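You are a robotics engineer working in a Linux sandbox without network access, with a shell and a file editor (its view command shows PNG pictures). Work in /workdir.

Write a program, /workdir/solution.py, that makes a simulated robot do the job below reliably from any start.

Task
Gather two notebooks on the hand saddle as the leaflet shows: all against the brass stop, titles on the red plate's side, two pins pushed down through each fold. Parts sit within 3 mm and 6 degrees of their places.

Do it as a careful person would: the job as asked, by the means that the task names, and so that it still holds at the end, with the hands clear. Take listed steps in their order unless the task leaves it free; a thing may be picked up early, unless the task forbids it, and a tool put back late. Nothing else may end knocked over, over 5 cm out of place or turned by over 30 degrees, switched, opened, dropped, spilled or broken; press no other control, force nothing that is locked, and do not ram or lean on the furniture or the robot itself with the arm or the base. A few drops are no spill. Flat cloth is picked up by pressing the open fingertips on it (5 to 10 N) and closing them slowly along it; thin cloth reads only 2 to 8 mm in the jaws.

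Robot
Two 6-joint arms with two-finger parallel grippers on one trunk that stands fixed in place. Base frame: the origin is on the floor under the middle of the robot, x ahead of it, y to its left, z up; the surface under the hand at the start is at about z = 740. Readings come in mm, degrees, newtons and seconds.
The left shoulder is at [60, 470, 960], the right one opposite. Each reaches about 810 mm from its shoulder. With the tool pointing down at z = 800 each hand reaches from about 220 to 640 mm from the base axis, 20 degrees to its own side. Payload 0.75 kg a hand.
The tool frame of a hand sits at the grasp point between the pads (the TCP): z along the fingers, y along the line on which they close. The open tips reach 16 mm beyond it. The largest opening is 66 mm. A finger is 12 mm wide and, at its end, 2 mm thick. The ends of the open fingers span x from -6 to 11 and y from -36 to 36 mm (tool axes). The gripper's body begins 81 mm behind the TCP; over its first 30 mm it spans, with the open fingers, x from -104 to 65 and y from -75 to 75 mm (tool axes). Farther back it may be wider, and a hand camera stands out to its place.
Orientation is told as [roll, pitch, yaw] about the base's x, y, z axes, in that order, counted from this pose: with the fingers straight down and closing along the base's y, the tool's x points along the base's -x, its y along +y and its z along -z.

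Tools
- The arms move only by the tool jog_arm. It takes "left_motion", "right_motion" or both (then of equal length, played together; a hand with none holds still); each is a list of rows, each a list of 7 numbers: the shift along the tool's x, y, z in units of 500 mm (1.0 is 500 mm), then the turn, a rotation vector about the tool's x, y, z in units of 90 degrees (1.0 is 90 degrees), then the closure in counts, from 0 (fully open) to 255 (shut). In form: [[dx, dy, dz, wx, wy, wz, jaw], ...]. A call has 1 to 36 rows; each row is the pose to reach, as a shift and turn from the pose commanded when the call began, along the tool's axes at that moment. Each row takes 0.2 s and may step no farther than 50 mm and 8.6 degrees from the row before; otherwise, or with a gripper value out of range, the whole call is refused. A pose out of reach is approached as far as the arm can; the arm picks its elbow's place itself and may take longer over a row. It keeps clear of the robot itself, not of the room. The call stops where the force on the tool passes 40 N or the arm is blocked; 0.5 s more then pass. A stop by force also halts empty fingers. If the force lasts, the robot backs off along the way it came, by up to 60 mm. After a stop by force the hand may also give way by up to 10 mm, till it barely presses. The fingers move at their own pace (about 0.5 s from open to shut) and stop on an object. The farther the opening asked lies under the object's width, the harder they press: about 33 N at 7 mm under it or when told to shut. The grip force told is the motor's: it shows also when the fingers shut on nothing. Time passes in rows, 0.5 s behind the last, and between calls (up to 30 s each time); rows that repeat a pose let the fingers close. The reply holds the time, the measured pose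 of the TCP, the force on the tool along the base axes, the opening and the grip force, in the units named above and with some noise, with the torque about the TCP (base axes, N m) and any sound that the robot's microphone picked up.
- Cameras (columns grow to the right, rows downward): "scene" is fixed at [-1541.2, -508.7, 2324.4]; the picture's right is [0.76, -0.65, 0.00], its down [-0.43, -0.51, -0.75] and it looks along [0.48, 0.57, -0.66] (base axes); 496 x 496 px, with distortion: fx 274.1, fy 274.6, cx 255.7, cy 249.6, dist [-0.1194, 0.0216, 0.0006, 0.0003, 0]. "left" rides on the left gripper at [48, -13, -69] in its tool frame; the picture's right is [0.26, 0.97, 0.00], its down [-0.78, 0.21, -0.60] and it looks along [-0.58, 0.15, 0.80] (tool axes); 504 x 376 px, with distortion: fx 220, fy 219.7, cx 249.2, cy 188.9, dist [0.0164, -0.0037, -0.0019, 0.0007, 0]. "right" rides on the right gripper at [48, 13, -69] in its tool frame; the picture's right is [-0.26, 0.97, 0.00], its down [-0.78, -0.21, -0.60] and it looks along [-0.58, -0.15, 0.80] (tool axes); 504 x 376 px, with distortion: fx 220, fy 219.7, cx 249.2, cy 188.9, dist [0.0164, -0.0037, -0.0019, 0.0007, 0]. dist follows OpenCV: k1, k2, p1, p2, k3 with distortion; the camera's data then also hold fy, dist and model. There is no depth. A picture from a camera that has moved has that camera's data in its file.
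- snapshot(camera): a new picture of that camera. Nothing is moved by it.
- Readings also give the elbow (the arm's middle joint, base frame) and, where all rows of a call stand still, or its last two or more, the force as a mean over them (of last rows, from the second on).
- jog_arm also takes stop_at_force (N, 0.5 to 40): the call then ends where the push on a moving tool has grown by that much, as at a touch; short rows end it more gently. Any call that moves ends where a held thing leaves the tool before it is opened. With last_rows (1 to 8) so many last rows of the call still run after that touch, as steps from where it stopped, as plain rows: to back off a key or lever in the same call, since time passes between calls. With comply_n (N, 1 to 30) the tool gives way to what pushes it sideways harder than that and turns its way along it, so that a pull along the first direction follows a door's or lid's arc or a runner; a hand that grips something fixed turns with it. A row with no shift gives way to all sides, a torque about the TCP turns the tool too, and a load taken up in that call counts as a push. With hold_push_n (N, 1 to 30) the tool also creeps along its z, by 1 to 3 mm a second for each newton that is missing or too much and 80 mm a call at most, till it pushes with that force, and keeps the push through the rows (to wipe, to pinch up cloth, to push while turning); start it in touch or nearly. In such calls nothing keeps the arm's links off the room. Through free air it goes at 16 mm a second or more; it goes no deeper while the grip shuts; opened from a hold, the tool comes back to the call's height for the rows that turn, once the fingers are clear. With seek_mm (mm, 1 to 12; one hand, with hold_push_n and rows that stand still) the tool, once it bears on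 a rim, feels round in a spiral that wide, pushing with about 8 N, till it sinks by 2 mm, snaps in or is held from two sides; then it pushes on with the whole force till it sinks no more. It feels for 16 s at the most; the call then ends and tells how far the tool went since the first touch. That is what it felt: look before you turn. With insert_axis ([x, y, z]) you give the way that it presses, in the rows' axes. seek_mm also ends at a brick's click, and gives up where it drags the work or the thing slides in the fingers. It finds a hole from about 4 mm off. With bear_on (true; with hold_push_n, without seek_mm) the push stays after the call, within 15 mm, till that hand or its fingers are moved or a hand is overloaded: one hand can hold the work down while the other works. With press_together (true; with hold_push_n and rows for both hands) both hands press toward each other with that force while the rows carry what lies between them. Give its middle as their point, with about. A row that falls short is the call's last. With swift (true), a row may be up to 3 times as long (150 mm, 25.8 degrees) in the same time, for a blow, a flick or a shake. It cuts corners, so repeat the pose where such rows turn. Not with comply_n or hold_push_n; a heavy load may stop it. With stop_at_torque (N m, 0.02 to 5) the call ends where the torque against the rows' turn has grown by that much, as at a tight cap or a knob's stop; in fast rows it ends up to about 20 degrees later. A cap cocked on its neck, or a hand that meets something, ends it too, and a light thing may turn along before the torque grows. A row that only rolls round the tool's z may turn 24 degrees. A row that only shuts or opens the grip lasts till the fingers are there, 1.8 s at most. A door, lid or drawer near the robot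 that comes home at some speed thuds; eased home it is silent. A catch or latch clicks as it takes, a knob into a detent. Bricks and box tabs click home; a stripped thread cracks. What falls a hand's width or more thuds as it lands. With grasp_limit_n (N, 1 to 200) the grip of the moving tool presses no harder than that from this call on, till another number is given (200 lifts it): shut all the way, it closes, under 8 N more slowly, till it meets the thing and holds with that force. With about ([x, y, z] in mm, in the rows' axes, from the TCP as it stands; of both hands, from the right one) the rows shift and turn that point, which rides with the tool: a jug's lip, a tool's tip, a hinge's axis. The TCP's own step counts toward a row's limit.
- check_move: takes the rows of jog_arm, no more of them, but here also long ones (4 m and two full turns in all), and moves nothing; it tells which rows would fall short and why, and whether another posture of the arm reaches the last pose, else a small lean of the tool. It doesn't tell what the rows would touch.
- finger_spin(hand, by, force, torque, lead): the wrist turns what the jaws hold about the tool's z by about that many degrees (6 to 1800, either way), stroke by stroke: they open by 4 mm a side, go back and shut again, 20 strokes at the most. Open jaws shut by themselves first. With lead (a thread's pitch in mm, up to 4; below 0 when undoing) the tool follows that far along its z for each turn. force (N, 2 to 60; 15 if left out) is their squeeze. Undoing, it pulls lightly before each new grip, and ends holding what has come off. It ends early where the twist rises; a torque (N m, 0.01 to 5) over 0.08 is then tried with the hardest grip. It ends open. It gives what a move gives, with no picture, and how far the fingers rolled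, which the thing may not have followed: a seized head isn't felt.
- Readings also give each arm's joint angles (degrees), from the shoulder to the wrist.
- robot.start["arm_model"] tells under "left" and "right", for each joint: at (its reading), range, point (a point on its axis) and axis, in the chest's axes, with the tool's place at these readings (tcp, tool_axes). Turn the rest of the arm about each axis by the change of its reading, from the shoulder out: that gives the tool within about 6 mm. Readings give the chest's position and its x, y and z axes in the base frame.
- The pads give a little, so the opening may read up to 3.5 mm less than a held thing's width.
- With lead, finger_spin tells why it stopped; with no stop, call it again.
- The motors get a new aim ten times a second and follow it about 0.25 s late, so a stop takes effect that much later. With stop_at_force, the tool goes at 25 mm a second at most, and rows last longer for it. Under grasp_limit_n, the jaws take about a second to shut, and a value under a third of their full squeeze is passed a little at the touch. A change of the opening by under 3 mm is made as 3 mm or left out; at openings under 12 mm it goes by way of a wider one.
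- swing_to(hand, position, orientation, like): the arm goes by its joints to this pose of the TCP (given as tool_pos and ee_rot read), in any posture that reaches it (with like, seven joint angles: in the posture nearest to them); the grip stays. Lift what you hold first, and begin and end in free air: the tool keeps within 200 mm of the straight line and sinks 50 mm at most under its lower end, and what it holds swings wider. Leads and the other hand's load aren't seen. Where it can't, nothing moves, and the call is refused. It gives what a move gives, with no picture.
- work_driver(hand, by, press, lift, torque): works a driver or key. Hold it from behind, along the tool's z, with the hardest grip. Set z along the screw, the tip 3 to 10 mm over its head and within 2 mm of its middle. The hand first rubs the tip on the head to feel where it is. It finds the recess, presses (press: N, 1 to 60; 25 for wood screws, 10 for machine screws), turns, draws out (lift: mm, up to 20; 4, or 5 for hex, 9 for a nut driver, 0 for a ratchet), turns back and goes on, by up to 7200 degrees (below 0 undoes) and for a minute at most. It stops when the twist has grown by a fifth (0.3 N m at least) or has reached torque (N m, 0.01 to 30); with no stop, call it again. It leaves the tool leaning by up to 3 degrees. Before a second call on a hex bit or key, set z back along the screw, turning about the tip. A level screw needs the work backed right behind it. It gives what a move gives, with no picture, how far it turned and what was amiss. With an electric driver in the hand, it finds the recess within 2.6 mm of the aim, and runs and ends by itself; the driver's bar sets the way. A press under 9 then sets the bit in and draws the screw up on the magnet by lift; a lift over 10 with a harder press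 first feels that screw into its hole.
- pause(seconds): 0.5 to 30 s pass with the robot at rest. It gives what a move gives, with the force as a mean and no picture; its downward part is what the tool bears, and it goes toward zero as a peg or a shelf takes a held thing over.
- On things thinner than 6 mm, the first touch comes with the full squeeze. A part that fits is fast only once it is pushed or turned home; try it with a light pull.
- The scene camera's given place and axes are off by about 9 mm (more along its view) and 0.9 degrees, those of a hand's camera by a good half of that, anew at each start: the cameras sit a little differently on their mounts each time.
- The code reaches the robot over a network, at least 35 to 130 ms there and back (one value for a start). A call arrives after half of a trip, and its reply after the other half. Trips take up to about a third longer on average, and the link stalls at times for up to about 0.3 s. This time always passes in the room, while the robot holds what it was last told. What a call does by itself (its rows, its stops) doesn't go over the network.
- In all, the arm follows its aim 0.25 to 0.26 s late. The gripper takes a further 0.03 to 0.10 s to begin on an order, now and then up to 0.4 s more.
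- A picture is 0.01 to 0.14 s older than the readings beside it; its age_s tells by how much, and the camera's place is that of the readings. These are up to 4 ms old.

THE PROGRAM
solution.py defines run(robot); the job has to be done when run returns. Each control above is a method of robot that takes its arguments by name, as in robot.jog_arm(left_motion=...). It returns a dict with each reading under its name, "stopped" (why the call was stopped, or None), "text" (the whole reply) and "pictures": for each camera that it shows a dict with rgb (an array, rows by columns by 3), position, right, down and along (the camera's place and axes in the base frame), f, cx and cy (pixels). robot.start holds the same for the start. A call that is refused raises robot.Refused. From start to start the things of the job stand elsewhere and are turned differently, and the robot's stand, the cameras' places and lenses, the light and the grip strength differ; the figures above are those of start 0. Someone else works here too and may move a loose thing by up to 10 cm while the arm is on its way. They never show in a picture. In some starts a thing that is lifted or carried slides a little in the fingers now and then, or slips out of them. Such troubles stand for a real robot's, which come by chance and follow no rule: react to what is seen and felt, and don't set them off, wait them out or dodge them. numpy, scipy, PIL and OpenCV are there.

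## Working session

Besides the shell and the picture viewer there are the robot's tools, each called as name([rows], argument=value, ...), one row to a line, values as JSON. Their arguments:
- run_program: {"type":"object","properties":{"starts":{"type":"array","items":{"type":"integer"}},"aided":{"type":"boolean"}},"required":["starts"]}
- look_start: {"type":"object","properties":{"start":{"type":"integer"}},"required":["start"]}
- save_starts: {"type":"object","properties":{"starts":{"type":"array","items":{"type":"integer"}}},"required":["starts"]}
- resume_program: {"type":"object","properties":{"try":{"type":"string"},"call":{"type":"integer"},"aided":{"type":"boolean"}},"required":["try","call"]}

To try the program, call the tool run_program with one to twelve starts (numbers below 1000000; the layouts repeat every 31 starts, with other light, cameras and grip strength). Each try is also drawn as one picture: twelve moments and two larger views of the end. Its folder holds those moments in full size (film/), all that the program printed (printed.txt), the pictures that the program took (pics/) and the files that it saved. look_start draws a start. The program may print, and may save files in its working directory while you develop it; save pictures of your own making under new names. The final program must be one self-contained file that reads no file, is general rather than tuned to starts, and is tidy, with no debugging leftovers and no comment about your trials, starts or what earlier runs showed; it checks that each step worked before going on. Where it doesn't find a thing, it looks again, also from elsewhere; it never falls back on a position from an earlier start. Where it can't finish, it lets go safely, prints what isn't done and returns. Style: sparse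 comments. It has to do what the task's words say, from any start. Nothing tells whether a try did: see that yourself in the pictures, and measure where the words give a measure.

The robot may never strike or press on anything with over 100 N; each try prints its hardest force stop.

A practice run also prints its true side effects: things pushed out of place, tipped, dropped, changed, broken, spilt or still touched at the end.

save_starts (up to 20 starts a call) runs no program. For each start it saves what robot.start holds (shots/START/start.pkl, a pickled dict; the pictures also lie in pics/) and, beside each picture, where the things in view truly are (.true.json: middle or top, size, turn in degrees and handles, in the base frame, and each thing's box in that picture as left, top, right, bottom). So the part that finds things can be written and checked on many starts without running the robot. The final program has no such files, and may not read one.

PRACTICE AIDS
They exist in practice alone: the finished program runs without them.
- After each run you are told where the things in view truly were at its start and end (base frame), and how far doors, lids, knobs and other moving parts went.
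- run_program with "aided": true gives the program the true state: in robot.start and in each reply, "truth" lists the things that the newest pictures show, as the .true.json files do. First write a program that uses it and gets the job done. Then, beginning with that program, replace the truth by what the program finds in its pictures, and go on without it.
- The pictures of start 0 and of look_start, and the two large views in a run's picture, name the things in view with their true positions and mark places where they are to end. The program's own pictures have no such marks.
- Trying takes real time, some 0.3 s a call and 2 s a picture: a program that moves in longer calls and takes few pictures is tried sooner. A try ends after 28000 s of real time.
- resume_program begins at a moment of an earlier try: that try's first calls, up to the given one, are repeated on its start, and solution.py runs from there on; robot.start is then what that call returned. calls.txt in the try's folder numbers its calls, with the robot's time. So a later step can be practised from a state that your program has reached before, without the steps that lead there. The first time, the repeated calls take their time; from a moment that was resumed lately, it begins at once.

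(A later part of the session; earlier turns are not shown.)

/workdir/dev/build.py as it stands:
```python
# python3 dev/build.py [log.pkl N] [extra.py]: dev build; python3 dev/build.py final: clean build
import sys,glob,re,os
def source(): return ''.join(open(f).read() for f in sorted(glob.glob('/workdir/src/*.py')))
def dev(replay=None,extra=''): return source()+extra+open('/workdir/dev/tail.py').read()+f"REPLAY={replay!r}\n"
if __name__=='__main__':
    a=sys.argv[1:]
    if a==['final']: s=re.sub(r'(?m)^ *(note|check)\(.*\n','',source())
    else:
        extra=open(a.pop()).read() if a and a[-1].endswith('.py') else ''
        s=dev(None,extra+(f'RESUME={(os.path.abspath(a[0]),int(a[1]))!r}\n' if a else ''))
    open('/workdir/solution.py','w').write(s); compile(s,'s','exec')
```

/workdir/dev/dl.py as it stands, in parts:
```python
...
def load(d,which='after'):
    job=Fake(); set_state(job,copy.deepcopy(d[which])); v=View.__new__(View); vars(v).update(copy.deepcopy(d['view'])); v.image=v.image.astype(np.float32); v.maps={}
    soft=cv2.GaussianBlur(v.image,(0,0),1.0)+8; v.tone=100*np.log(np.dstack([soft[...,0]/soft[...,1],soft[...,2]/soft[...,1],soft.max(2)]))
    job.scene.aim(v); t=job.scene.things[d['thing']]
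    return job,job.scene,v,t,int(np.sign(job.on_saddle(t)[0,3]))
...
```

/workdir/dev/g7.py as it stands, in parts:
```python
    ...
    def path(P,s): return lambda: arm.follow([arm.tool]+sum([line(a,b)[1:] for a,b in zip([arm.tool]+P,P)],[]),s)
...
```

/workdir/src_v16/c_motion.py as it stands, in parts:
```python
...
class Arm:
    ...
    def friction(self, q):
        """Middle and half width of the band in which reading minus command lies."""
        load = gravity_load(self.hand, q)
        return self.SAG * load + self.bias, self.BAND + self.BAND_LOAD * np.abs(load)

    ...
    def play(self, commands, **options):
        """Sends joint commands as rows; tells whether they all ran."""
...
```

```bash
cd /workdir; cat > /tmp/k5.py <<'EOF'
import sys,os; sys.path[:0]=['/workdir','/workdir/dev']; os.environ['SRC']='src_v16'
import rp,build,pickle,numpy as np
run=sys.argv[1]; log=f'/workdir/runs/{run}/log.pkl'; states=sorted(pickle.load(open(log,'rb'))['states'])
for c in map(int,sys.argv[2:]):
    s=max(k for k in states if k<c)
    G={}; exec(build.dev((log,c+2),f'RESUME={(log,s)!r}\n'),G); G['note']=lambda *a:None; play=G['Arm'].play
    def p(arm,commands,**k):
        q0,c0=arm.q,arm.command; r=play(arm,commands,**k); n=len(G['REC'].log); np.set_printoptions(precision=2)
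        if c-1<=n<=c+1: print(n,len(commands),'dcmd',arm.command-c0,'dq',arm.q-q0,'cmd-q',arm.command-arm.q+arm.friction(arm.q)[0],arm.force,arm.reply[arm.hand+'_wrist_torque'])
        return r
    G['Arm'].play=p; G['run'](None); print()
EOF
OMP_NUM_THREADS=1 timeout 500 python3 /tmp/k5.py 057_start192 263 314 338 379; OMP_NUM_THREADS=1 timeout 500 python3 /tmp/k5.py 057_start204 59 354;  OMP_NUM_THREADS=1 timeout 500 python3 /tmp/k5.py 057_start191 330
```

```text
262 7 dcmd [0.00 0.00 0.00 0.00 0.00 0.00] dq [ 0.04  0.46 -0.83 -0.10  0.62  0.95] cmd-q [-0.18  1.02  0.05  0.16 -0.14 -0.70] [-11.00   3.70   1.40] [-0.08, -0.07, 0.06]
263 13 dcmd [ 4.36  2.37 -4.87 -2.11  0.51  5.93] dq [ 2.40  1.92 -4.22 -2.30  1.07  5.39] cmd-q [ 1.79  1.49 -0.59  0.35 -0.70 -0.17] [-20.80  13.40   5.50] [0.13, -0.04, 0.05]
264 3 dcmd [0.00 0.00 0.00 0.00 0.00 0.00] dq [ 1.90  0.60 -0.35  0.30 -0.42  0.02] cmd-q [-0.11  0.90 -0.24  0.05 -0.28 -0.19] [-10.40   4.50   1.30] [0.09, 0.12, -0.08]

313 7 dcmd [0.00 0.00 0.00 0.00 0.00 0.00] dq [ 0.05 -0.03  0.03 -0.10 -0.17  0.70] cmd-q [ 0.05 -0.10  0.21  0.14 -0.13 -0.52] [ 0.00 -0.30 -0.20] [0.1, 0.07, 0.02]
314 8 dcmd [ 2.10  1.91 -1.98 -1.05 -0.49  2.96] dq [ 0.30  0.52 -1.24 -1.09  0.28  2.60] cmd-q [ 1.85  1.29 -0.52  0.18 -0.90 -0.16] [-20.20  13.20   5.70] [0.09, 0.29, 0.0]
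315 3 dcmd [0.00 0.00 0.00 0.00 0.00 0.00] dq [ 0.02  0.04 -0.09  0.03  0.34  0.23] cmd-q [ 1.83  1.26 -0.44  0.15 -1.24 -0.39] [-3.60  1.10 -1.10] [-0.03, -0.16, 0.06]

337 7 dcmd [0.00 0.00 0.00 0.00 0.00 0.00] dq [ 0.01  0.54 -0.09  0.47 -0.39  0.20] cmd-q [ 0.10  0.56  0.25 -0.07  0.04 -0.41] [12.40 -2.70  4.20] [0.06, 0.16, -0.16]
338 7 dcmd [ 1.88  0.86 -1.26 -0.52 -1.18  2.33] dq [ 0.18 -0.04 -0.14 -0.64 -0.18  1.56] cmd-q [ 1.81  1.45 -0.86  0.05 -0.97  0.36] [-15.50  10.30   6.90] [0.05, 0.29, -0.18]
339 3 dcmd [0.00 0.00 0.00 0.00 0.00 0.00] dq [-0.01  0.10 -0.24 -0.00  0.37  0.18] cmd-q [ 1.82  1.35 -0.62  0.06 -1.34  0.18] [-2.60  0.40 -1.20] [0.03, -0.16, 0.09]

378 7 dcmd [0.00 0.00 0.00 0.00 0.00 0.00] dq [-0.08  0.45 -0.14 -0.42 -0.08  0.38] cmd-q [-0.03  0.94 -0.30  0.10  0.33 -0.12] [-2.10 -0.80  1.00] [0.11, -0.07, -0.1]
379 13 dcmd [  3.22   7.81 -14.76  -3.82   4.44   7.67] dq [  2.71   6.98 -13.68  -3.85   4.84   7.41] cmd-q [ 0.49  1.84 -1.36  0.14 -0.06  0.14] [-15.30 -11.90   3.80] [0.03, 0.06, 0.01]
380 3 dcmd [0.00 0.00 0.00 0.00 0.00 0.00] dq [ 0.46  0.63 -0.66 -0.02 -0.16  0.23] cmd-q [ 0.03  1.22 -0.71  0.16  0.11 -0.10] [-10.90  -7.60   0.40] [0.14, -0.12, -0.11]

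58 7 dcmd [0.00 0.00 0.00 0.00 0.00 0.00] dq [-0.08  0.52 -1.01  0.43  0.97  0.14] cmd-q [ 0.16  0.80  0.55 -0.17 -0.58 -0.13] [-0.60 -1.70  4.50] [-0.17, 0.12, 0.0]
59 9 dcmd [ 2.40  1.30 -2.84 -1.63  1.38  3.44] dq [ 0.52  0.54 -2.47 -1.87  1.08  3.44] cmd-q [ 2.04  1.57  0.18  0.08 -0.27 -0.13] [-13.50 -13.30   7.20] [-0.01, -0.08, -0.14]
60 3 dcmd [0.00 0.00 0.00 0.00 0.00 0.00] dq [-0.01  0.03 -0.07 -0.00  0.05  0.00] cmd-q [ 2.04  1.54  0.25  0.08 -0.32 -0.13] [4.10 2.20 0.80] [-0.11, 0.14, 0.02]

353 7 dcmd [0.00 0.00 0.00 0.00 0.00 0.00] dq [ 0.02 -0.08  0.48  0.02 -0.08  0.36] cmd-q [-0.02  0.71 -0.06  0.11 -0.37 -0.52] [-12.60  -7.70   0.20] [0.05, 0.07, -0.07]
354 9 dcmd [ 2.66  1.32 -2.09 -1.84  1.03  3.81] dq [ 0.51  0.91 -1.96 -2.31  0.88  3.49] cmd-q [ 2.13  1.12 -0.19  0.58 -0.21 -0.20] [-12.00 -11.90   2.20] [0.02, -0.04, -0.05]
355 3 dcmd [0.00 0.00 0.00 0.00 0.00 0.00] dq [ 2.26  0.42 -0.29  0.46  0.08 -0.11] cmd-q [-0.13  0.70  0.10  0.12 -0.29 -0.08] [-2.20 -0.70  1.40] [-0.14, 0.14, 0.04]

329 7 dcmd [0.00 0.00 0.00 0.00 0.00 0.00] dq [-0.50  0.37 -0.22  0.53  0.07 -0.85] cmd-q [ 0.10  0.83 -0.14 -0.14  0.29  0.43] [-2.00  2.30  3.10] [-0.04, -0.06, -0.04]
330 13 dcmd [  2.50   7.78 -14.00  -1.71   5.51   3.96] dq [  1.93   7.52 -13.99  -1.82   6.19   4.15] cmd-q [ 0.68  1.20 -0.13 -0.03 -0.39  0.23] [-9.10  7.90  4.40] [-0.05, 0.09, 0.0]
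331 3 dcmd [0.00 0.00 0.00 0.00 0.00 0.00] dq [ 0.51  0.41 -0.08  0.05 -0.30  0.13] cmd-q [ 0.17  0.80 -0.06 -0.08 -0.09  0.10] [-8.10  6.00  0.60] [-0.11, -0.09, 0.02]
```

```bash
cd /workdir; python3 - <<'EOF'
import pickle,numpy as np
for run,cs in (('192',(263,314,315,338)),('204',(59,354))):
    L=pickle.load(open(f'runs/057_start{run}/log.pkl','rb'))['log']
    for c in cs:
        r=L[c-1][2]; print(run,c,r['stopped'],[l[:260] for l in r['text'].split('\n') if not l.startswith(('left_','right_','time','chest'))][:3], r['time']-L[c-2][2]['time'])
EOF
```

```text
192 263 None ["left joints allow a turn about the tool's z of: [260.0, -80.0]"] 3.1999999999999886
192 314 None ["left joints allow a turn about the tool's z of: [80.0, -260.0]"] 2.1000000000000227
192 315 None ["left joints allow a turn about the tool's z of: [80.0, -260.0]"] 2.2000000000000455
192 338 None ["left joints allow a turn about the tool's z of: [250.0, -90.0]"] 2.0
204 59 None ["right joints allow a turn about the tool's z of: [260.0, -80.0]"] 2.4000000000000057
204 354 None ["right joints allow a turn about the tool's z of: [80.0, -260.0]"] 2.5
```

```bash
cd /workdir && ls src dev && wc -l src/*.py && cat dev/build.py
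```

```text
dev:
ba0.py
ba1.py
base.py
boxcal.py
build.py
col.py
col2.py
dl.py
dr.py
ds.py
ds2.py
dump.py
dv.py
e1.py
e10.py
e11.py
e12.py
e2.py
e3.py
e4.py
e5.py
e6.py
e7.py
e8.py
e9.py
ed.py
fb.py
fing.py
fing2.py
fit0.py
fr.py
g1.py
g10.py
g11.py
g12.py
g13.py
g2.py
g3.py
g4.py
g5.py
g6.py
g7.py
g8.py
g9.py
h1.py
hv.py
im.py
k1.py
k2.py
mont.py
n.sh
ov0.py
p1.py
pl.sh
q7.py
rp.py
s.py
s.sh
show.py
states.py
sv.py
sv2.py
sv3.py
t1.py
t10.py
t2.py
t3.py
t4.py
t5.py
t6.py
t7.py
t8.py
t9.py
tail.py
top.py
x1.py
x2.py
x3.py

src:
a_geom.py
b_vision.py
c_motion.py
d_plan.py
e_job.py
   297 src/a_geom.py
   721 src/b_vision.py
   313 src/c_motion.py
   265 src/d_plan.py
   762 src/e_job.py
  2358 total
# python3 dev/build.py [log.pkl N] [extra.py]: dev build; python3 dev/build.py final: clean build
import sys,glob,re,os
def source(): return ''.join(open(f).read() for f in sorted(glob.glob('/workdir/src/*.py')))
def dev(replay=None,extra=''): return source()+extra+open('/workdir/dev/tail.py').read()+f"REPLAY={replay!r}\n"
if __name__=='__main__':
    a=sys.argv[1:]
    if a==['final']: s=re.sub(r'(?m)^ *(note|check)\(.*\n','',source())
    else:
        extra=open(a.pop()).read() if a and a[-1].endswith('.py') else ''
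        s=dev(None,extra+(f'RESUME={(os.path.abspath(a[0]),int(a[1]))!r}\n' if a else ''))
    open('/workdir/solution.py','w').write(s); compile(s,'s','exec')
```

```bash
cd /workdir && cat src/e_job.py
```

```text
# ---------------------------------------------------------------- the job

LAYERS = (("white", "white"), ("yellow", "yellow"), ("blue", "blue"), ("teal", "purple"))
STOCK = ([("board", "wood"), ("saddle", "steel")] + [("section", colour) for pair in LAYERS[:3] for colour in pair]
         + [("cover", colour) for colour in LAYERS[3]] + [("pin", "red")] * 4)
FOLD_CENTRE = STOP_HALF + FOLD_LENGTH / 2
HOLES = [half * (FOLD_CENTRE + out) for out in (-FOLD_HOLE, FOLD_HOLE) for half in (1, -1)]
FULL_GRIP, FOLD_GRIP, DRAG_GRIP = 200, 4, 6
SPINE, DRAG_WIDTH = 4.1, 10.0  # openings that tell a good hold
SNUG = 2.3  # the widest gap between a fold and the stop
PLATE = grid((-146, -48), (-56, -40), (12.6, 14))
SURE, LIKELY = 1.15, 0.9

# Doubts about a pose: three turns, then three shifts.
LOOSE = {"board": (0.03, 0.03, 3, 10, 10, 0.1), "saddle": (0.05, 0.05, 2, 4, 4, 0.1), "pin": (2, 2, 0, 3, 3, 1),
         "section": (3, 2, 2, 3, 3, 2), "cover": (3, 2, 2, 3, 3, 2)}
ASTRIDE, JOLT = (0.2, 0.1, 0.1, 2.5, 0.15, 0.1), (0.1, 0.1, 0.4, 1.2, 1.2, 0.3)
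FOLD_SLIDE, PIN_SLIDE = (1.2, 1.2, 0.3, 1, 0.1, 0.4), (0.7, 0.7, 0, 0.2, 0.2, 0.3)


def outlooks(hand, variant):
    g, (dx, dy, yaw) = SIDE[hand], ((0, 0, 0), (-30, -45, -35), (15, 40, 30))[variant % 3]
    return [within_reach(hand, pointing((x + dx, (y + dy) * g, z), (turned + yaw) * g, lean), 585)
            for x, y, z, turned, lean in ((330, 300, 1090, 5, -10), (480, 330, 1080, 5, -15),
                                          (400, 330, 1080, -70, -10), (370, 90, 1050, -10, 0))]


def parking(hand):
    return pointing((300, 430 * SIDE[hand], 1080), -72 * SIDE[hand], -10)


class Job:
    def __init__(self, robot):
        self.robot, self.scene = robot, Scene(STOCK)
        self.arms = {hand: Arm(robot, self.scene, hand) for hand in HANDS}
        self.board, self.saddle, *self.parts = self.scene.things
        self.stacks, self.pins, self.holes = {-1: [], 1: []}, [], list(HOLES)
        self.rounds, self.levels, self.plan, self.pin_lean = 0, dict.fromkeys(HANDS, 0.0), NO_PLAN, None
        self.mishaps = []

    @property
    def begun(self):
        return self.plan is not NO_PLAN

    @property
    def done(self):
        return self.stacks[-1] + self.stacks[1] + self.pins

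    def loose(self, colour=None):
        busy = self.done + [arm.held for arm in self.arms.values()]
        return [t for t in self.parts if t not in busy and colour in (None, t.colour)]

    def on_saddle(self, thing):
        return inv(self.scene.frame(self.saddle)) @ self.scene.frame(thing)

    def other(self, arm):
        return self.arms[HANDS[arm.hand == "left"]]

    def look(self, arm, thing=None, spread=None, others=()):
        expect(arm.holds or not arm.held, f"the {arm.held} slipped out")
        view = arm.snap()
        self.scene.observe(view, [thing])
        note(*odd(self, thing))
        if thing:
            self.scene.track(view, thing, spread, others)
        return view

    def confirm(self, thing, least, trouble):
        """Checks the fit of a thing; less is asked each time that a new search has led back to the same doubt."""
        expect(thing.support > least - 0.08 * self.mishaps.count(trouble), trouble)

    def park(self, arm):
        if np.linalg.norm(arm.tool[:3, 3] - parking(arm.hand)[:3, 3]) > 60:
            arm.travel(parking(arm.hand), 1.2)

    def take_over(self, hand):
        self.park(self.other(self.arms[hand]))
        return self.arms[hand]

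    def nearest_free(self, place):
        free = [hand for hand, arm in self.arms.items() if not arm.held]
        return self.take_over(min(free, key=lambda hand: np.linalg.norm(place - shoulder(hand))))

    # ------------------------------------------------------------ finding

    def look_round(self):
        scene, views = self.scene, []
        for arm in (arm for arm in self.arms.values() if not arm.held):
            own = []
            if arm.opening < OPEN - 2:
                arm.grip(OPEN)
            for m in outlooks(arm.hand, self.rounds):
                arm.swing(m)
                own.append(arm.snap())
            arm.swing(parking(arm.hand))
            if arm.hand not in scene.mounts:
                scene.mounts[arm.hand] = fit_mount(own, arm.nominal_mount)
                for view in own:
                    view.mask_fingers(scene.mounts[arm.hand])
            views += own
        self.rounds += 1
        return views

    def assign(self, things, found):
        """Gives the best of the found poses to the things that were nearest to them."""
        found = [item for item in distinct(found, 18 if things[0].kind == "pin" else 38) if item[0] > LIKELY][:len(things)]
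        ways = np.array([np.linalg.norm(t.local[:3, 3] - m[:3, 3]) ** 0.5 for t in things for _, m in found])
        for thing in things:
            thing.score = 0.0
        for i, j in zip(*linear_sum_assignment(ways.reshape(len(things), -1))):
            thing, (things[i].score, m) = things[i], found[j]
            agreement = m[:3, 0] @ thing.local[:3, 0]
            thing.facing *= abs(agreement) > 0.7
            self.scene.put(thing, m @ turn(2, 180 * (agreement < 0)), LOOSE[thing.kind])

    def locate(self, views):
        """Finds the saddle and all loose things anew."""
        scene, doubt = self.scene, self.scene.cov.copy()
        for view in views:
            scene.observe(view, scene.things[1:])
        for view in views:
            scene.aim(view)
        scene.cov, centre = doubt, self.board.local[:2, 3]
        tops = ("steel", *(colour for half, stack in self.stacks.items() if self.begun
                           for layer in LAYERS[max(len(stack) - 1, 0):len(stack) + 1] for colour in [layer[half > 0]]))
        found = search(views, "saddle", tops, centre, 1)
        if self.saddle.score:
            found.append(refine(views, template("saddle", tops), self.saddle.local, 4, False))
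        self.assign([self.saddle], found)
        saddle, bare = scene.frame(self.saddle), [scene.masked(view, self.done) for view in views]
        for kind, colour in dict.fromkeys((t.kind, t.colour) for t in self.loose()):
            things = self.loose(colour)
            found = search(bare, kind, colour, centre, len(things), BOARD_Z + PIN_LENGTH * (kind == "pin"))
            found += [refine(views, template(kind, colour), saddle @ place, 5, True) for place in self.next_places(colour)]
            self.assign(things, found)
        self.sort_pins(bare)
        for view in views:
            scene.observe(view, [t for t in self.parts if not t.score])
        for thing in [t for t in self.loose() if t.kind == "cover"] + ([] if self.done else [self.saddle]):
            for view in views:
                scene.aim(view)
                scene.judge_facing(view, thing)
            if thing.facing < 0:
                scene.turn_round(thing)

    def sort_pins(self, views):
        """Tells the pins that stand in their blocks from those that have strayed, and looks for these."""
        scene, pins = self.scene, self.loose("red")
        for pin in pins:
            pin.stray = pin.score < LIKELY + 0.1
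            pin.block = pin.block if pin.stray else pin.local
        strays = [pin for pin in pins if pin.stray]
        if strays and self.pin_lean is not None:
            views = [scene.masked(view, [pin for pin in pins if not pin.stray]) for view in views]
            for view in views:
                view.blank([apply(inv(view.camera) @ scene.frame(self.saddle), PLATE)], 3)
            self.assign(strays, stray_heads(views, self.board.local[:2, 3], len(strays)))

    def next_places(self, colour):
        """Where on the saddle a fold of this colour may have landed: astride, or with one end on the stop."""
        return [shift(half * x, 0, z) @ turn(1, half * pitch) for half, stack in self.stacks.items()
                if len(stack) < len(LAYERS) and LAYERS[len(stack)][half > 0] == colour
                for x, z, pitch in [(FOLD_CENTRE + gap, SEAT_HEIGHTS[len(stack)], 0) for gap in (3, 25, 50)]
                + [(50, 62 + 2 * len(stack), 16 - 1.6 * len(stack))]]

    def survey(self):
        """Looks over the board, and from further places while anything is in doubt."""
        scene, views, first = self.scene, [], not self.rounds
        wanted = [self.saddle] + ([] if any(arm.held for arm in self.arms.values()) else self.loose())
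        for _ in range(3):
            views += self.look_round()
            now = dict(scene.readings)
            if first:
                scene.reset()
                scene.put(self.board, find_board(scene, views), LOOSE["board"])
            self.locate(views)
            scene.readings.update(now)
            note("survey", [round(t.facing, 1) for t in scene.things if t.kind in ("saddle", "cover")], [round(t.score, 1) for t in scene.things[1:]])
            if all(t.score > SURE and (t.facing > 0.8 or t.kind in ("section", "pin")) for t in wanted):
                break
        if not self.saddle.score:
            raise Impasse("the saddle is not to be seen")

    def confirm_saddle(self, arm):
        """Judges by the last picture or, where that leaves a doubt, by one of the parked hand."""
        def verdict():
            samples = sum(t.samples for t in things)
            note("saddle", samples, round(sum(t.samples * t.support for t in things) / max(samples, 1), 2))
            return np.sign(sum(t.samples * (t.support - 0.5) for t in things)) * (samples >= 30)

        things = [self.saddle] + [stack[-1] for stack in self.stacks.values() if stack and stack[-1].tracked]
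        first = verdict()
        if first <= 0:
            self.look(self.other(arm))
            expect((verdict() or first) >= 0, "the saddle is not where it was")

    # ------------------------------------------------------------ folds

    def seat(self, fold, half):
        """The fold's place in the saddle's frame; a section may face either way."""
        turned = fold.kind == "section" and self.on_saddle(fold)[0, 0] < 0
        layer = [colours[half > 0] for colours in LAYERS].index(fold.colour)
        return shift(half * FOLD_CENTRE, 0, SEAT_HEIGHTS[layer]) @ turn(2, 180 * turned)

    def gap(self, fold, half):
        return half * self.on_saddle(fold)[0, 3] - FOLD_CENTRE

    def astride(self, fold, half, roll):
        """Whether a fold rides on its half of the saddle, perched to one side by no more than this angle."""
        middle = shift(z=FOLD_HEIGHT / 2)
        off = untwist(inv(self.seat(fold, half) @ middle) @ self.on_saddle(fold) @ middle)
        return (np.abs(off) < (roll, 4, 4, 70, 2 + roll / 3, 2 + roll / 2)).all() and self.gap(fold, half) > -3

    def goals(self, fold, half):
        """Where to let go with a leaf grasp, whose finger needs the end to overhang, and with a spine grasp.

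        The inner end had better be past the hole of the fold below, in which it would catch.
        For the sake of reach the fold may be rolled; a rolled leaf is let go from higher up.
        """
        def goal(gap, roll, pivot, rise, flip):
            return seat @ shift(half * gap, 0, pivot + rise) @ turn(0, roll) @ turn(2, flip) @ shift(z=-pivot)

        seat = self.scene.frame(self.saddle) @ shift(*self.seat(fold, half)[:3, 3])
        flips = (0,) if fold.kind == "cover" else (0, 180)
        return ([(extra + (roll / 10) ** 2, goal(gap, roll, 25, 7 + 1.5 * abs(roll), flip))
                 for gap, extra in ((28, 0), (46, 4)) for roll in range(-32, 33, 8) for flip in flips],
                [(AIRBORNE + extra + (roll / 6) ** 2, goal(gap, roll, FOLD_HEIGHT, 0, flip))
                 for gap, extra in ((3, 0), (24, 1), (42, 3)) for roll in range(-18, 19, 6) for flip in flips])

    def attempt(self, fold, plan):
        """The arm for a plan. Until the plan has worked, it counts against others like it."""
        expect(plan.hand, f"the {fold} cannot be reached")
        fold.failures.append((plan.hand, plan.grasp))
        return self.take_over(plan.hand)

    def sight(self, arm, fold, scale=1.0, others=(), least=0.55):
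        view = self.look(arm, fold, scale * np.array(ASTRIDE if fold.parent else (1, 1, 1, 2, 2, 1)), others)
        check("pick", self, fold)
        self.confirm(fold, least, f"the {fold} is not where it was")
        if fold.kind == "cover":
            self.scene.judge_facing(view, fold)
            note("facing", round(fold.facing, 1))
            expect(fold.facing > 0, f"the {fold} faces the other way")
        return view

    def approach(self, arm, fold, plan):
        """Brings the open fingers to both sides of the ridge or of a leaf."""
        arm.open_to(plan.grasps.opening)
        arm.travel(self.scene.frame(fold) @ backed(plan, 65))
        for distance, speed in ((27, 0.4), (0, 0.3)):
            self.sight(arm, fold)
            expect(arm.go(self.scene.frame(fold) @ backed(plan, distance), speed), f"the way to the {fold} is blocked")

    def pinch(self, arm, fold, grasp):
        """Closes lightly on the very spine, as the slanted leaves squeeze out of a grip. The opening tells the depth."""
        for attempt in range(12):
            self.sight(arm, fold, 0.5)
            spine, level = self.scene.frame(fold) @ grasp, self.levels[arm.hand]
            arm.trim(raised(spine, level), tolerance=(1.5, 1.5, 0.5))
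            arm.grip(0, FOLD_GRIP)
            height = (apply(arm.tool, TIP) - apply(spine, TIP))[2]
            depth = max((arm.opening - SPINE) / (2 * SLOPE), -3)
            note("pinch", round(level, 1), f"{height:.1f}:{arm.opening}")
            if SPINE - 0.55 - 0.05 * attempt < arm.opening < SPINE + 0.5 + 0.04 * attempt:
                return
            better = 0.6 * (height + depth - level)
            self.levels[arm.hand] = np.clip(level + (better if arm.opening > SPINE else min(better, 0)), -6, 6)
            arm.grip(16)
        raise Trouble(f"the fingers find no hold on the {fold}")

    def lift_by_leaf(self, arm, fold, plan):
        self.sight(arm, fold, least=0.4)
        arm.trim(self.scene.frame(fold) @ plan.grasp, tolerance=(1.2, 1.2, 2.5))
        arm.grip(0, FULL_GRIP)
        swivel = plan.grasp @ inv(plan.tool) @ plan.goal
        roll = abs(untwist(swivel)[0])
        note("leaf", arm.opening, round(roll))
        self.take(arm, fold, arm.tool, apply(plan.grasp, TIP), (1.5 + roll / 4, 1, 1.5, 1, 0.5, 1))
        fold.local, arm.width = fold.local @ swivel, 0.0
        arm.go(raised(arm.tool, 8 + roll), 0.15, free=False)

    def lift_by_spine(self, arm, fold, plan):
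        """Takes a fold up; its spine swivels to lie flat between the fingers."""
        for _ in range(5):
            self.pinch(arm, fold, plan.grasp)
            closed = arm.tool
            arm.go(raised(closed, 8), 0.1)
            note("lifted", arm.opening)
            if arm.opening > SPINE - 1:
                point = (apply(plan.grasp, TIP)[0], 0, FOLD_HEIGHT - PINCH_DEPTH)
                self.take(arm, fold, closed, point, (3, 2, 2, 1.5, 0.5, 1.5))
< truncated lines 293-457 >
...lan.goal, way)
        arm.go(raised(arm.tool, 40), 0.6)
        self.watch_fold(arm, fold)
        if direct:
            self.hang(arm, fold, half, plan)
        else:
            self.set_down(arm, plan.goal)

    def gather(self, fold, half):
        """Brings a fold nearer to its place; tells whether it is there."""
        expect(fold.score, f"the {fold} is not to be seen standing")
        if self.astride(fold, half, 15):
            return self.align(fold, half)
        self.carry(fold, half)
        fold.failures.pop()

    # ------------------------------------------------------------ pins

    def inspect(self, pin):
        """Finds out from close by how a stray pin lies."""
        scene, head, views = self.scene, apply(self.scene.frame(pin), (0, 0, -PIN_HEAD / 2)), []
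        arm = self.nearest_free(head)
        arm.open_to(OPEN)
        for _ in range(2):
            taken = [unit(view.camera[:3, 3] - head) for view in views]
            post = viewpoint(scene, arm.hand, head, lambda d: 6 * (1 - d[:, 2]) + sum(60 * np.maximum(d @ t - 0.75, 0) for t in taken),
                             150, scene.solids([pin]))
            expect(post is not None, "a fallen pin cannot be looked at")
            arm.travel(post)
            views.append(self.look(arm))
        for view in views:
            scene.aim(view)
        before, results = scene.state(), []
        for top, m in pin_poses(views, head):
            scene.restore(before)
            scene.put(pin, m, (3, 3, 0, 1.5, 1.5, 1.5))
            for view in views:
                scene.fit(view, [pin])
                top += pin.support
            results.append((top, scene.state()))
        top, state = max(results, key=lambda result: result[0])
        scene.restore(state)
        note("inspect", [round(r[0], 1) for r in results], scene.frame(pin)[:3, 3], scene.frame(pin)[:3, 2] * 10)
        check("stray", self, pin)
        expect(top > 2.5, "a fallen pin is not to be made out")

    def pick_pin(self, arm, pin, take):
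        scene = self.scene
        grasp = inv(pin_frame(scene, pin)) @ take

        def tool(height):
            return raised(pin_frame(scene, pin) @ grasp, height)

        scene.put(pin, pin_frame(scene, pin), (3, 3, 0, 3, 3, 2 if pin.stray else 0.7))
        arm.open_to(PIN_OPENING)
        arm.travel(tool(60))
        for height, spread in ((28, 1), (0, 1), (None, 0.5)):
            self.look(arm, pin, (spread, spread, 0, spread, spread, spread if pin.stray else 0.1))
            check("pick", self, pin)
            self.confirm(pin, 0.55, "a pin is not where it was")
            if height is not None:
                expect(arm.go(tool(height), 0.4), "the way to a pin is blocked")
        arm.trim(tool(-1.5 * pin.stray), tolerance=(0.8, 0.8, 1 if pin.stray else 2))
        arm.grip(0, FULL_GRIP)
        note("grip", arm.opening)
        expect(8 < arm.opening < 27, "the fingers missed a pin")
        self.take(arm, pin, arm.tool, (0, 0, -PIN_GRIP_DEPTH), (3, 3, 0, 1, 1, 1))
        self.draw(arm, pin)

    def draw(self, arm, pin):
        """Lifts a pin out of its block, without forcing one that jams."""
        start = arm.tool
        for _ in range(5):
            if arm.go(raised(start, 40), 0.2, stop_at_force=22) or arm.tool[2, 3] > start[2, 3] + 28:
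                self.look(arm, pin, PIN_SLIDE)
                check("held", self, pin)
                return
        arm.go(start, 0.1, free=False)
        self.release(arm, pin.origin)
        arm.go(raised(start, 50), 0.4)
        raise Trouble("a pin sticks in its block")

    def insert(self, arm, x, push):
        scene, pin, helper, half = self.scene, arm.held, self.other(arm), int(np.sign(x))
        cover, notches = self.stacks[half][-1], []

        def hole():
            return apply(scene.frame(self.saddle), (x, 0, HOLE_Z))

        def tool(height, aim=(0, 0)):
            """Holds the pin upright with its tip this far along the way that it will sink."""
            held, way = push @ pin.local, arm.sink_axes(hole())[2]
            upright = Rotation.from_rotvec(np.cross(held[:3, 2], (0, 0, 1))).as_matrix() @ held[:3, :3]
            arc = max(height + 2, 0) * way * (1, 1, 0) / way[2]
            aside = scene.frame(self.saddle)[:3, :2] @ aim
            return pose(upright, hole() + aside + arc + (0, 0, PIN_LENGTH + height)) @ inv(pin.local)

        def point():
            return apply(pin.local, (0, 0, -PIN_LENGTH))

        def offset():
            """The tip's place from the hole, in the saddle's axes."""
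            return apply(self.on_saddle(pin), (0, 0, -PIN_LENGTH)) - (x, 0, HOLE_Z)

        def depth():
            return -offset()[2]

        def watch(scale=1.0):
            """Tells whether the pin is lost from sight or its shaft is seen to pass outside the cover."""
            views, evidence = [], 4
            for viewer, share in viewers:
                views.append(self.look(viewer, pin, scale * share * np.array(PIN_SLIDE)))
                evidence += (pin.support - 0.5) * pin.samples
            notches.append(scene.notch(views[-1], x) if depth() < -3 else None)
            note("tip", f"{pin.support:.2f}/{pin.samples}", offset(), arm.force[2], notches[-1], truerr(self, pin), round(evidence))
            return evidence < 0 or (depth() > 6 and any(scene.shaft_outside(view, x, depth() - 1) for view in views))

        def inside(least, leeway):
            return not watch(min(least / 6, 2)) and depth() > least and (np.abs(offset()[:2]) < (6, leeway)).all()

        def descend(aim):
            """Takes the tip through the folds and, bearing toward the stop, into the saddle; tells whether it is down."""
            arm.sink(12 - depth())
            if not inside(6, 2.9):
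                return False
            arm.go(tool(-23, aim / 2), 0.1, free=False)
            if not inside(14.5, 3.4):
                return False
            for inward in np.arange(0.5, 4, 1.5):
                if depth() < 20.5:
                    arm.go(tool(-27 - inward, (-half * inward, 0)), 0.1, free=False)
                    note("inward", inward, offset(), arm.force[2])
            if depth() < 20.5:
                return False
            for height in (-46, -50, -54):
                arm.go(tool(height), 0.1, free=False)
                if not inside(14.5, 4.5):
                    return False
                if depth() > 40:
                    break
            return depth() > 30

        arm.travel(tool(30))
        scene.loosen(self.saddle, JOLT)
        self.look(arm, pin, np.multiply(PIN_SLIDE, 2))
        self.confirm_saddle(arm)
        own = unit(((push @ scene.mounts[arm.hand])[:3, 3] - hole()) * (1, 1, 0))

        def wish(ways):
            """Best is a low view across the own camera's, yet not right along the ridge."""
            beside = 4 * np.exp(-(ways @ scene.frame(self.saddle)[:3, 1] / 0.22) ** 2)
            return beside + 2 / np.maximum(1 - (unit(ways[:, :2]) @ own[:2]) ** 2, 0.01) + (np.maximum(ways[:, 2] - 0.5, 0) / 0.25) ** 2

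        post = viewpoint(scene, helper.hand, hole() + (0, 0, 12), wish, 150, arm_solids(arm.hand, tool(0)) + arm_solids(arm.hand, tool(-42)))
        viewers = [(arm, 1)] if post is None else [(helper, 1), (arm, 0.5)]
        if post is not None:
            helper.open_to(OPEN)
            helper.travel(post)
            note("post", apply(inv(scene.frame(self.saddle)), (post @ scene.mounts[helper.hand])[:3, 3]) - (x, 0, HOLE_Z), "own", own @ scene.frame(self.saddle)[:3, :3] * 10)
            self.look(helper, pin, PIN_SLIDE)
        aim, aside, detours = np.zeros(2), 0.0, half * np.array([0.15, 1.0, -0.6, 1.8])
        for attempt in range(9):
            expect(attempt < 8, "a pin does not find its hole")
            arm.go(tool(9, aim), 0.2)
            for number in range(8):
                watch(4 if attempt and not number else 1)
                shifted = half * max(self.gap(cover, half), 0.7)
                seen = [notch for notch in notches if notch is not None and abs(notch - shifted) < 2.6]
                aim = np.array([0.7 * np.mean(([shifted] + seen)[-2:]) + detours[0], aside])
                miss = apply(tool(-depth(), aim), point()) - apply(arm.tool, point())
                if np.linalg.norm(miss) < 0.8 and 1.5 < -depth() < 13:
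                    break
                arm.trim(tool(7, aim), point(), (0.55, 0.55, 4.5), 8, arm.sink_axes(hole()))
            if descend(aim):
                break
            note("MISS", aim)
            # A pin that has got into the cover's hole was held up by a lower fold.
            detours = np.roll(detours, -int(depth() > 2.5 and abs(offset()[1]) < 2))
            aside = np.clip(0.7 * aside - offset()[1] / 5, -1.2, 1.2)
            scene.loosen(cover, (0, 0, 0, 2, 0, 0))
        self.release(arm, shift(x, 0, PIN_SEAT_Z), self.saddle)
        arm.go(raised(arm.tool, 35), 0.4)
        self.look(arm, pin, (1, 1, 0, 0.7, 0.7, 1.5))
        check("done", self, pin)
        arm.go(raised(arm.tool, 30), 0.6)
        expect(pin.support > 0.55 and np.linalg.norm(pin.local[:3, 3] - (x, 0, PIN_SEAT_Z)) < 4, "a pin is not down in its hole")
        return pin

    def fasten(self):
        """Sets a pin into the first open hole; a stray pin goes first, into the hole that suits it."""
        scene = self.scene
        seats = {x: scene.frame(self.saddle) @ shift(x, 0, PIN_SEAT_Z) for x in self.holes}
        arm = next((arm for arm in self.arms.values() if arm.held), None)
        if arm:
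            half = int(np.sign(self.holes[0]))
            if all(half * pin.local[0, 3] < 0 for pin in self.pins):
                with suppress(Trouble):
                    self.align(self.stacks[half][-1], half)
                self.take_over(arm.hand)
            push = best_pin_grasp(scene, arm.hand, arm.held, seats[self.holes[0]], self.pin_lean, 50, 12)[1]
            expect(push is not None, "a hole cannot be reached")
        else:
            pins = [t for t in self.loose("red") if t.score]
            expect(pins, "no pin is to be seen")
            strays = [t for t in pins if t.stray][:1]
            for pin in strays:
                self.inspect(pin)
                for x, seat in seats.items():
                    if np.linalg.norm(scene.frame(pin)[:3, 3] - seat[:3, 3]) < 3:
                        return self.pinned(pin, x)
            plans = {x: plan_pin(scene, strays or pins, seats[x]) for x in (self.holes if strays else self.holes[:1])}
            self.holes.sort(key=lambda x: plans[x][0] if x in plans else np.inf)
            cost, hand, pin, lean, take, push = plans[self.holes[0]]
            note("pin plan", self.holes[0], hand, round(cost, 1), hand and describe(inv(scene.frame(self.saddle)) @ push))
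            expect(hand, "a pin or its hole cannot be reached")
            arm, self.pin_lean = self.take_over(hand), lean
            self.pick_pin(arm, pin, take)
        return self.pinned(self.insert(arm, self.holes[0], push), self.holes[0])

    def pinned(self, pin, x):
        self.scene.put(pin, shift(x, 0, PIN_SEAT_Z), (1, 1, 0, 0.5, 0.5, 0.5), self.saddle)
        self.pins.append(pin)
        self.holes = [other for other in HOLES if other in self.holes and other != x]
        return True

    # ------------------------------------------------------------ the whole

    def free_hands(self, keep=()):
        """Puts back what the hands still hold, but for the kinds to keep, and parks them."""
        for arm in sorted(self.arms.values(), key=lambda arm: bool(arm.held)):
            if np.abs(arm.q[[3, 5]]).max() > JOINT_HIGH[3] - 2:
                arm.sink(-110)
                arm.swing(parking(arm.hand))
            if arm.held and not arm.holds:
                self.release(arm, self.scene.frame(arm.held))
            elif arm.held and arm.held.kind not in keep:
                self.set_down(arm, arm.held.origin)
            elif not arm.held and arm.opening < PIN_OPENING - 2:
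                arm.grip(PIN_OPENING)
            self.park(arm)
        for thing in self.loose():
            if thing.parent:
                self.scene.put(thing, self.scene.frame(thing), LOOSE[thing.kind])

    def persist(self, step, *arguments):
        """Repeats a step till it is done; after a mishap everything is looked for again."""
        mishaps = self.mishaps = []
        for _ in range(12):
            try:
                if mishaps and mishaps[-1]:
                    self.free_hands(keep=("pin",))
                    self.survey()
                    mishaps.append(None)
                if step(*arguments):
                    return
            except (Trouble, self.robot.Refused) as trouble:
                note("TROUBLE", trouble)
                mishaps.append(str(trouble))
                if mishaps.count(mishaps[-1]) > 3:
                    break
        raise Impasse(next((trouble for trouble in mishaps[::-1] if trouble), "a fold does not come up to the stop"))

    def stack(self, fold, half):
        """Adds a fold to its half; if that shifts the top fold of the other half, this is put right again."""
        for _ in range(5):
            self.persist(self.gather, fold, half)
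            self.stacks[half].append(fold)
            half = -half
            if not self.stacks[half] or self.seated(self.stacks[half][-1], half, SNUG + 0.2):
                return
            fold = self.stacks[half].pop()
        raise Impasse("the folds do not stay at the stop")

    def effort(self, folds, half):
        plans = [self.route(fold, side) for fold, side in zip(folds, (half, -half))]
        return sum(plan.cost + 3 * (not direct) for plan, direct in plans)

    def work(self):
        self.arms["right"].swing(parking("right"))
        self.survey()
        self.assemble()

    def assemble(self):
        left_half = 1 if self.scene.frame(self.saddle)[1, 0] > 0 else -1
        for layer, colours in enumerate(LAYERS):
            for half in (half for half in (left_half, -left_half)[::1 if layer % 2 else -1] if len(self.stacks[half]) == layer):
                folds = sorted(self.loose(colours[half > 0]), key=lambda t: -t.local[1, 3] * half * left_half)
                if len(folds) == 2 and self.effort(folds, half) > 24:
                    folds = min(folds, folds[::-1], key=lambda order: self.effort(order, half))
                self.stack(folds[0], half)
        while self.holes:
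            self.persist(self.fasten)


def run(robot):
    job = Job(robot)
    try:
        job.work()
    except Exception as reason:
        note(traceback.format_exc()) if not isinstance(reason, Impasse) else 0
        print(f"Not done, as {reason}. Still to place:", ", ".join(str(t) for t in job.parts if t not in job.done))
    for _ in range(3):
        try:
            return job.free_hands()
        except (Trouble, robot.Refused) as reason:
            print(f"The hands are not clear yet, as {reason}.")
```

```bash
cd /workdir && sed -n 290,460p src/e_job.py
```

```text
            if arm.opening > SPINE - 1:
                point = (apply(plan.grasp, TIP)[0], 0, FOLD_HEIGHT - PINCH_DEPTH)
                self.take(arm, fold, closed, point, (3, 2, 2, 1.5, 0.5, 1.5))
                swivel = Rotation.from_rotvec(0.8 * np.cross((0, 1, 0), fold.local[1, :3]) * np.sign(fold.local[1, 1]))
                fold.local = fold.local @ shift(*point) @ pose(swivel.as_matrix()) @ inv(shift(*point))
                return
            if arm.opening > 1.6:
                arm.go(closed, 0.1, free=False)
            arm.grip(16)
        raise Trouble(f"the {fold} does not stay in the fingers")

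    def take(self, arm, thing, tool, point, spread):
        """Notes that the fingers, at this pose, have centred a point of the thing between them."""
        thing.origin = self.scene.frame(thing)
        local = inv(tool) @ thing.origin
        local[1, 3] -= apply(local, point)[1]
        self.scene.put(thing, local, spread, arm.hand)
        arm.held, arm.width = thing, arm.opening

    def release(self, arm, place, parent=None):
        thing, arm.held = arm.held, None
        self.scene.put(thing, place, np.zeros(6), parent)
        arm.grip(PIN_OPENING if thing.kind == "pin" else self.plan.grasps.opening)

    def watch_fold(self, arm, fold):
        self.look(arm, fold, FOLD_SLIDE)
        check("held", self, fold)
        self.confirm(fold, 0.5, f"the {fold} has shifted in the fingers")

    def hang(self, arm, fold, half, plan):
        saddle = self.scene.frame(self.saddle)
        planned, slant = inv(saddle) @ plan.goal, (inv(saddle) @ plan.tool)[:3, :3]
        wide, top = abs(planned[0, 3]) - FOLD_CENTRE, apply(planned, (0, 0, FOLD_HEIGHT))
        hover = self.seat(fold, half)[2, 3] + HOVER - planned[2, 3]

        def tool(gap, height):
            rot = slant @ fold.local[:3, :3]
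            rot = Rotation.from_rotvec(np.cross(rot[:, 0], planned[:3, 0])).as_matrix() @ rot
            ridge = pose(rot, top + (half * (gap - wide), 0, height))
            return self.scene.frame(self.saddle) @ ridge @ shift(z=-FOLD_HEIGHT) @ inv(fold.local)

        arm.travel(tool(max(wide, 22), hover))
        self.watch_fold(arm, fold)
        self.confirm_saddle(arm)
        arm.go(tool(max(wide, 14), hover / 2), 0.5)
        self.watch_fold(arm, fold)
        steps = ((wide, 16), (wide, 1)) if wide > 10 else ((5, 22), (-1, 14), (-1.5, 1))
        for number, (gap, height) in enumerate(steps):
            if arm.holds and number:
                self.look(arm, fold, FOLD_SLIDE)
                check("held", self, fold)
            if arm.holds:
                arm.go(tool(gap, height), 0.25, free=False)
        self.release(arm, shift(half * np.clip(self.gap(fold, half), 0.5, 60)) @ self.seat(fold, half), self.saddle)
        self.leave(arm, fold, half)

    def draw_back(self, arm):
        """The way out of the last grasp on a fold."""
        out = arm.tool @ shift(z=-35 * self.plan.grasps.on_leaf)
        return line(arm.tool, out) + line(out, raised(out, 50))[1:]

    def leave(self, arm, fold, half):
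        """Rises from a fold on the saddle and looks where it has come to rest."""
        self.scene.loosen(self.saddle, (0, 0, 0.2, 1.2, 0.5, 0))
        for lower in self.stacks[half]:
            lower.tracked = False
        way = self.draw_back(arm)
        inward = pose(pos=-half * 35 * (not self.plan.grasps.on_leaf) * self.scene.frame(self.saddle)[:3, 0]) @ way[-1]
        arm.follow(way + line(way[-1], inward)[1:], 0.5)
        self.look(arm, fold, ASTRIDE)
        check("left", self, fold)
        self.confirm(fold, 0.55, f"the {fold} did not settle on the saddle")

    def slide(self, fold, half, force):
        """Takes a fold on the saddle lightly by its ridge and draws it toward the stop; gives the arm that did so."""
        scene, seat = self.scene, self.seat(fold, half)
        plan = Planner(scene, fold).carry(scene.frame(fold), [(0, scene.frame(self.saddle) @ seat)], DRAGS, WORST)
        note("slide plan", fold, plan.hand, round(plan.cost, 1), describe(plan.grasp))
        arm = self.attempt(fold, plan)

        def tool(height=0.0):
            return scene.frame(self.saddle) @ shift(half * self.gap(fold, half), 0, height) @ seat @ plan.grasp

        arm.open_to(DRAGS.opening)
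        arm.travel(tool(45))
        self.sight(arm, fold)
        expect(arm.go(tool(), 0.3), f"the way to the {fold} is blocked")
        self.sight(arm, fold)
        arm.trim(tool(), tolerance=(1.5, 1.5, 2.5))
        arm.grip(0, force)
        if 2 < arm.opening < DRAG_WIDTH - 2.5:
            note("shallow", arm.opening)
            deeper = (DRAG_WIDTH - arm.opening) / (2 * SLOPE)
            arm.grip(DRAGS.opening)
            arm.sink(deeper)
            arm.grip(0, force)
        note("drag", arm.opening, apply(inv(scene.frame(fold)) @ arm.tool, TIP))
        way = max(self.gap(fold, half), 0) + 11
        arm.go(shift(*-half * way * scene.frame(self.saddle)[:3, 0]) @ arm.tool, 0.15, free=False)
        note("drag", arm.opening, apply(inv(scene.frame(fold)) @ arm.tool, TIP), round(way - 11, 1), arm.force, arm.q)
        arm.grip(DRAGS.opening)
        scene.put(fold, seat, np.zeros(6), self.saddle)
        scene.loosen(self.saddle, (0, 0, 0.5, 3, 1, 0))
        arm.go(tool(45), 0.4)
        return arm

    def oversee(self, arm, fold, half):
        """Looks at both top folds from the side; from along the ridge their gaps to the stop hardly show."""
        scene, saddle = self.scene, self.scene.frame(self.saddle)
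        post = viewpoint(scene, arm.hand, apply(saddle, (half * 15, 0, 95)), lambda ways: ((ways[:, 2] - 0.75) / 0.25) ** 2,
                         175, span=saddle[:3, 0])
        expect(post is not None, "the stop cannot be looked at")
        arm.open_to(OPEN)
        arm.travel(post)
        tops = [(fold, half)] + [(top, -half) for top in self.stacks[-half][-1:]]
        for top, side in tops:
            scene.put(top, shift(side * 0.5) @ self.seat(top, side), (0, 0, 0, 1.5, 0, 0), self.saddle)
        gaps = np.arange(7, 60, 8)
        view = self.sight(arm, fold, others=half * fold.local[0, 0] * gaps)
        for top, side in tops[1:]:
            scene.track(view, top, ASTRIDE, side * top.local[0, 0] * gaps)
            check("other", self, top)
        note("side", [round(self.gap(*top), 1) for top in tops], apply(inv(saddle), view.camera[:3, 3]))

    def seated(self, fold, half, gap):
        return self.gap(fold, half) < gap and self.astride(fold, half, 3.5) and (fold.support > 0.5 or fold.samples < 20)

    def align(self, fold, half):
        """Brings a fold on the saddle up to the stop; tells whether it is there."""
        for attempt in range(6):
            if attempt or not self.seated(fold, half, 1.5):
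                arm = self.slide(fold, half, DRAG_GRIP + 1.5 * attempt)
            else:
                arm = self.nearest_free(self.scene.frame(self.saddle)[:3, 3])
            self.oversee(arm, fold, half)
            if self.seated(fold, half, min(1.4 + 0.3 * attempt, SNUG)):
                return True

    def set_down(self, arm, place, way=None):
        thing = arm.held
        if way:
            expect(arm.follow(line(arm.tool, way[0]) + way[1:], 0.4), f"the {thing} was stopped on its way")
        else:
            arm.travel(raised(place @ inv(thing.local), 30))
        self.look(arm, thing, FOLD_SLIDE)
        arm.go(raised(place @ inv(thing.local), 1), 0.2, free=False, **({"stop_at_force": 15} if thing.kind == "pin" else {}))
        self.release(arm, place)
        arm.follow(line(arm.tool, raised(arm.tool, 60)) if thing.kind == "pin" else self.draw_back(arm), 0.5)
        self.look(arm, thing, (1, 1, 3, 4, 4, 1))
        check("set", self, thing)

    def route(self, fold, half):
        """The best plan for a fold, and whether it leads straight to the saddle or to a better place on the board."""
        planner, start, goals = Planner(self.scene, fold), self.scene.frame(fold), self.goals(fold, half)
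        direct = planner.direct(start, goals)
        relay = planner.relay(start, goals, min(direct.cost - 1.5, WORST)) if direct.cost > 6.5 else NO_PLAN
        return (relay, False) if relay.hand else (direct, True)

    def carry(self, fold, half):
        plan, direct = self.route(fold, half)
        note("plan", fold, half, plan.hand, round(plan.cost, 1), direct, "LEAF" if plan.grasps is LEAVES else "SPINE", describe(plan.grasp), plan.hand and untwist(inv(self.scene.frame(self.saddle)) @ plan.goal))
        arm, self.plan = self.attempt(fold, plan), plan
        self.approach(arm, fold, plan)
        (self.lift_by_leaf if plan.grasps.on_leaf else self.lift_by_spine)(arm, fold, plan)
        way = plan.grasps is PINCHES and not direct and Planner(self.scene, fold).glide(fold.origin, plan)
        note("glide", bool(way)) if plan.grasps is PINCHES else 0
        if way:
            return self.set_down(arm, plan.goal, way)
        arm.go(raised(arm.tool, 40), 0.6)
        self.watch_fold(arm, fold)
        if direct:
```

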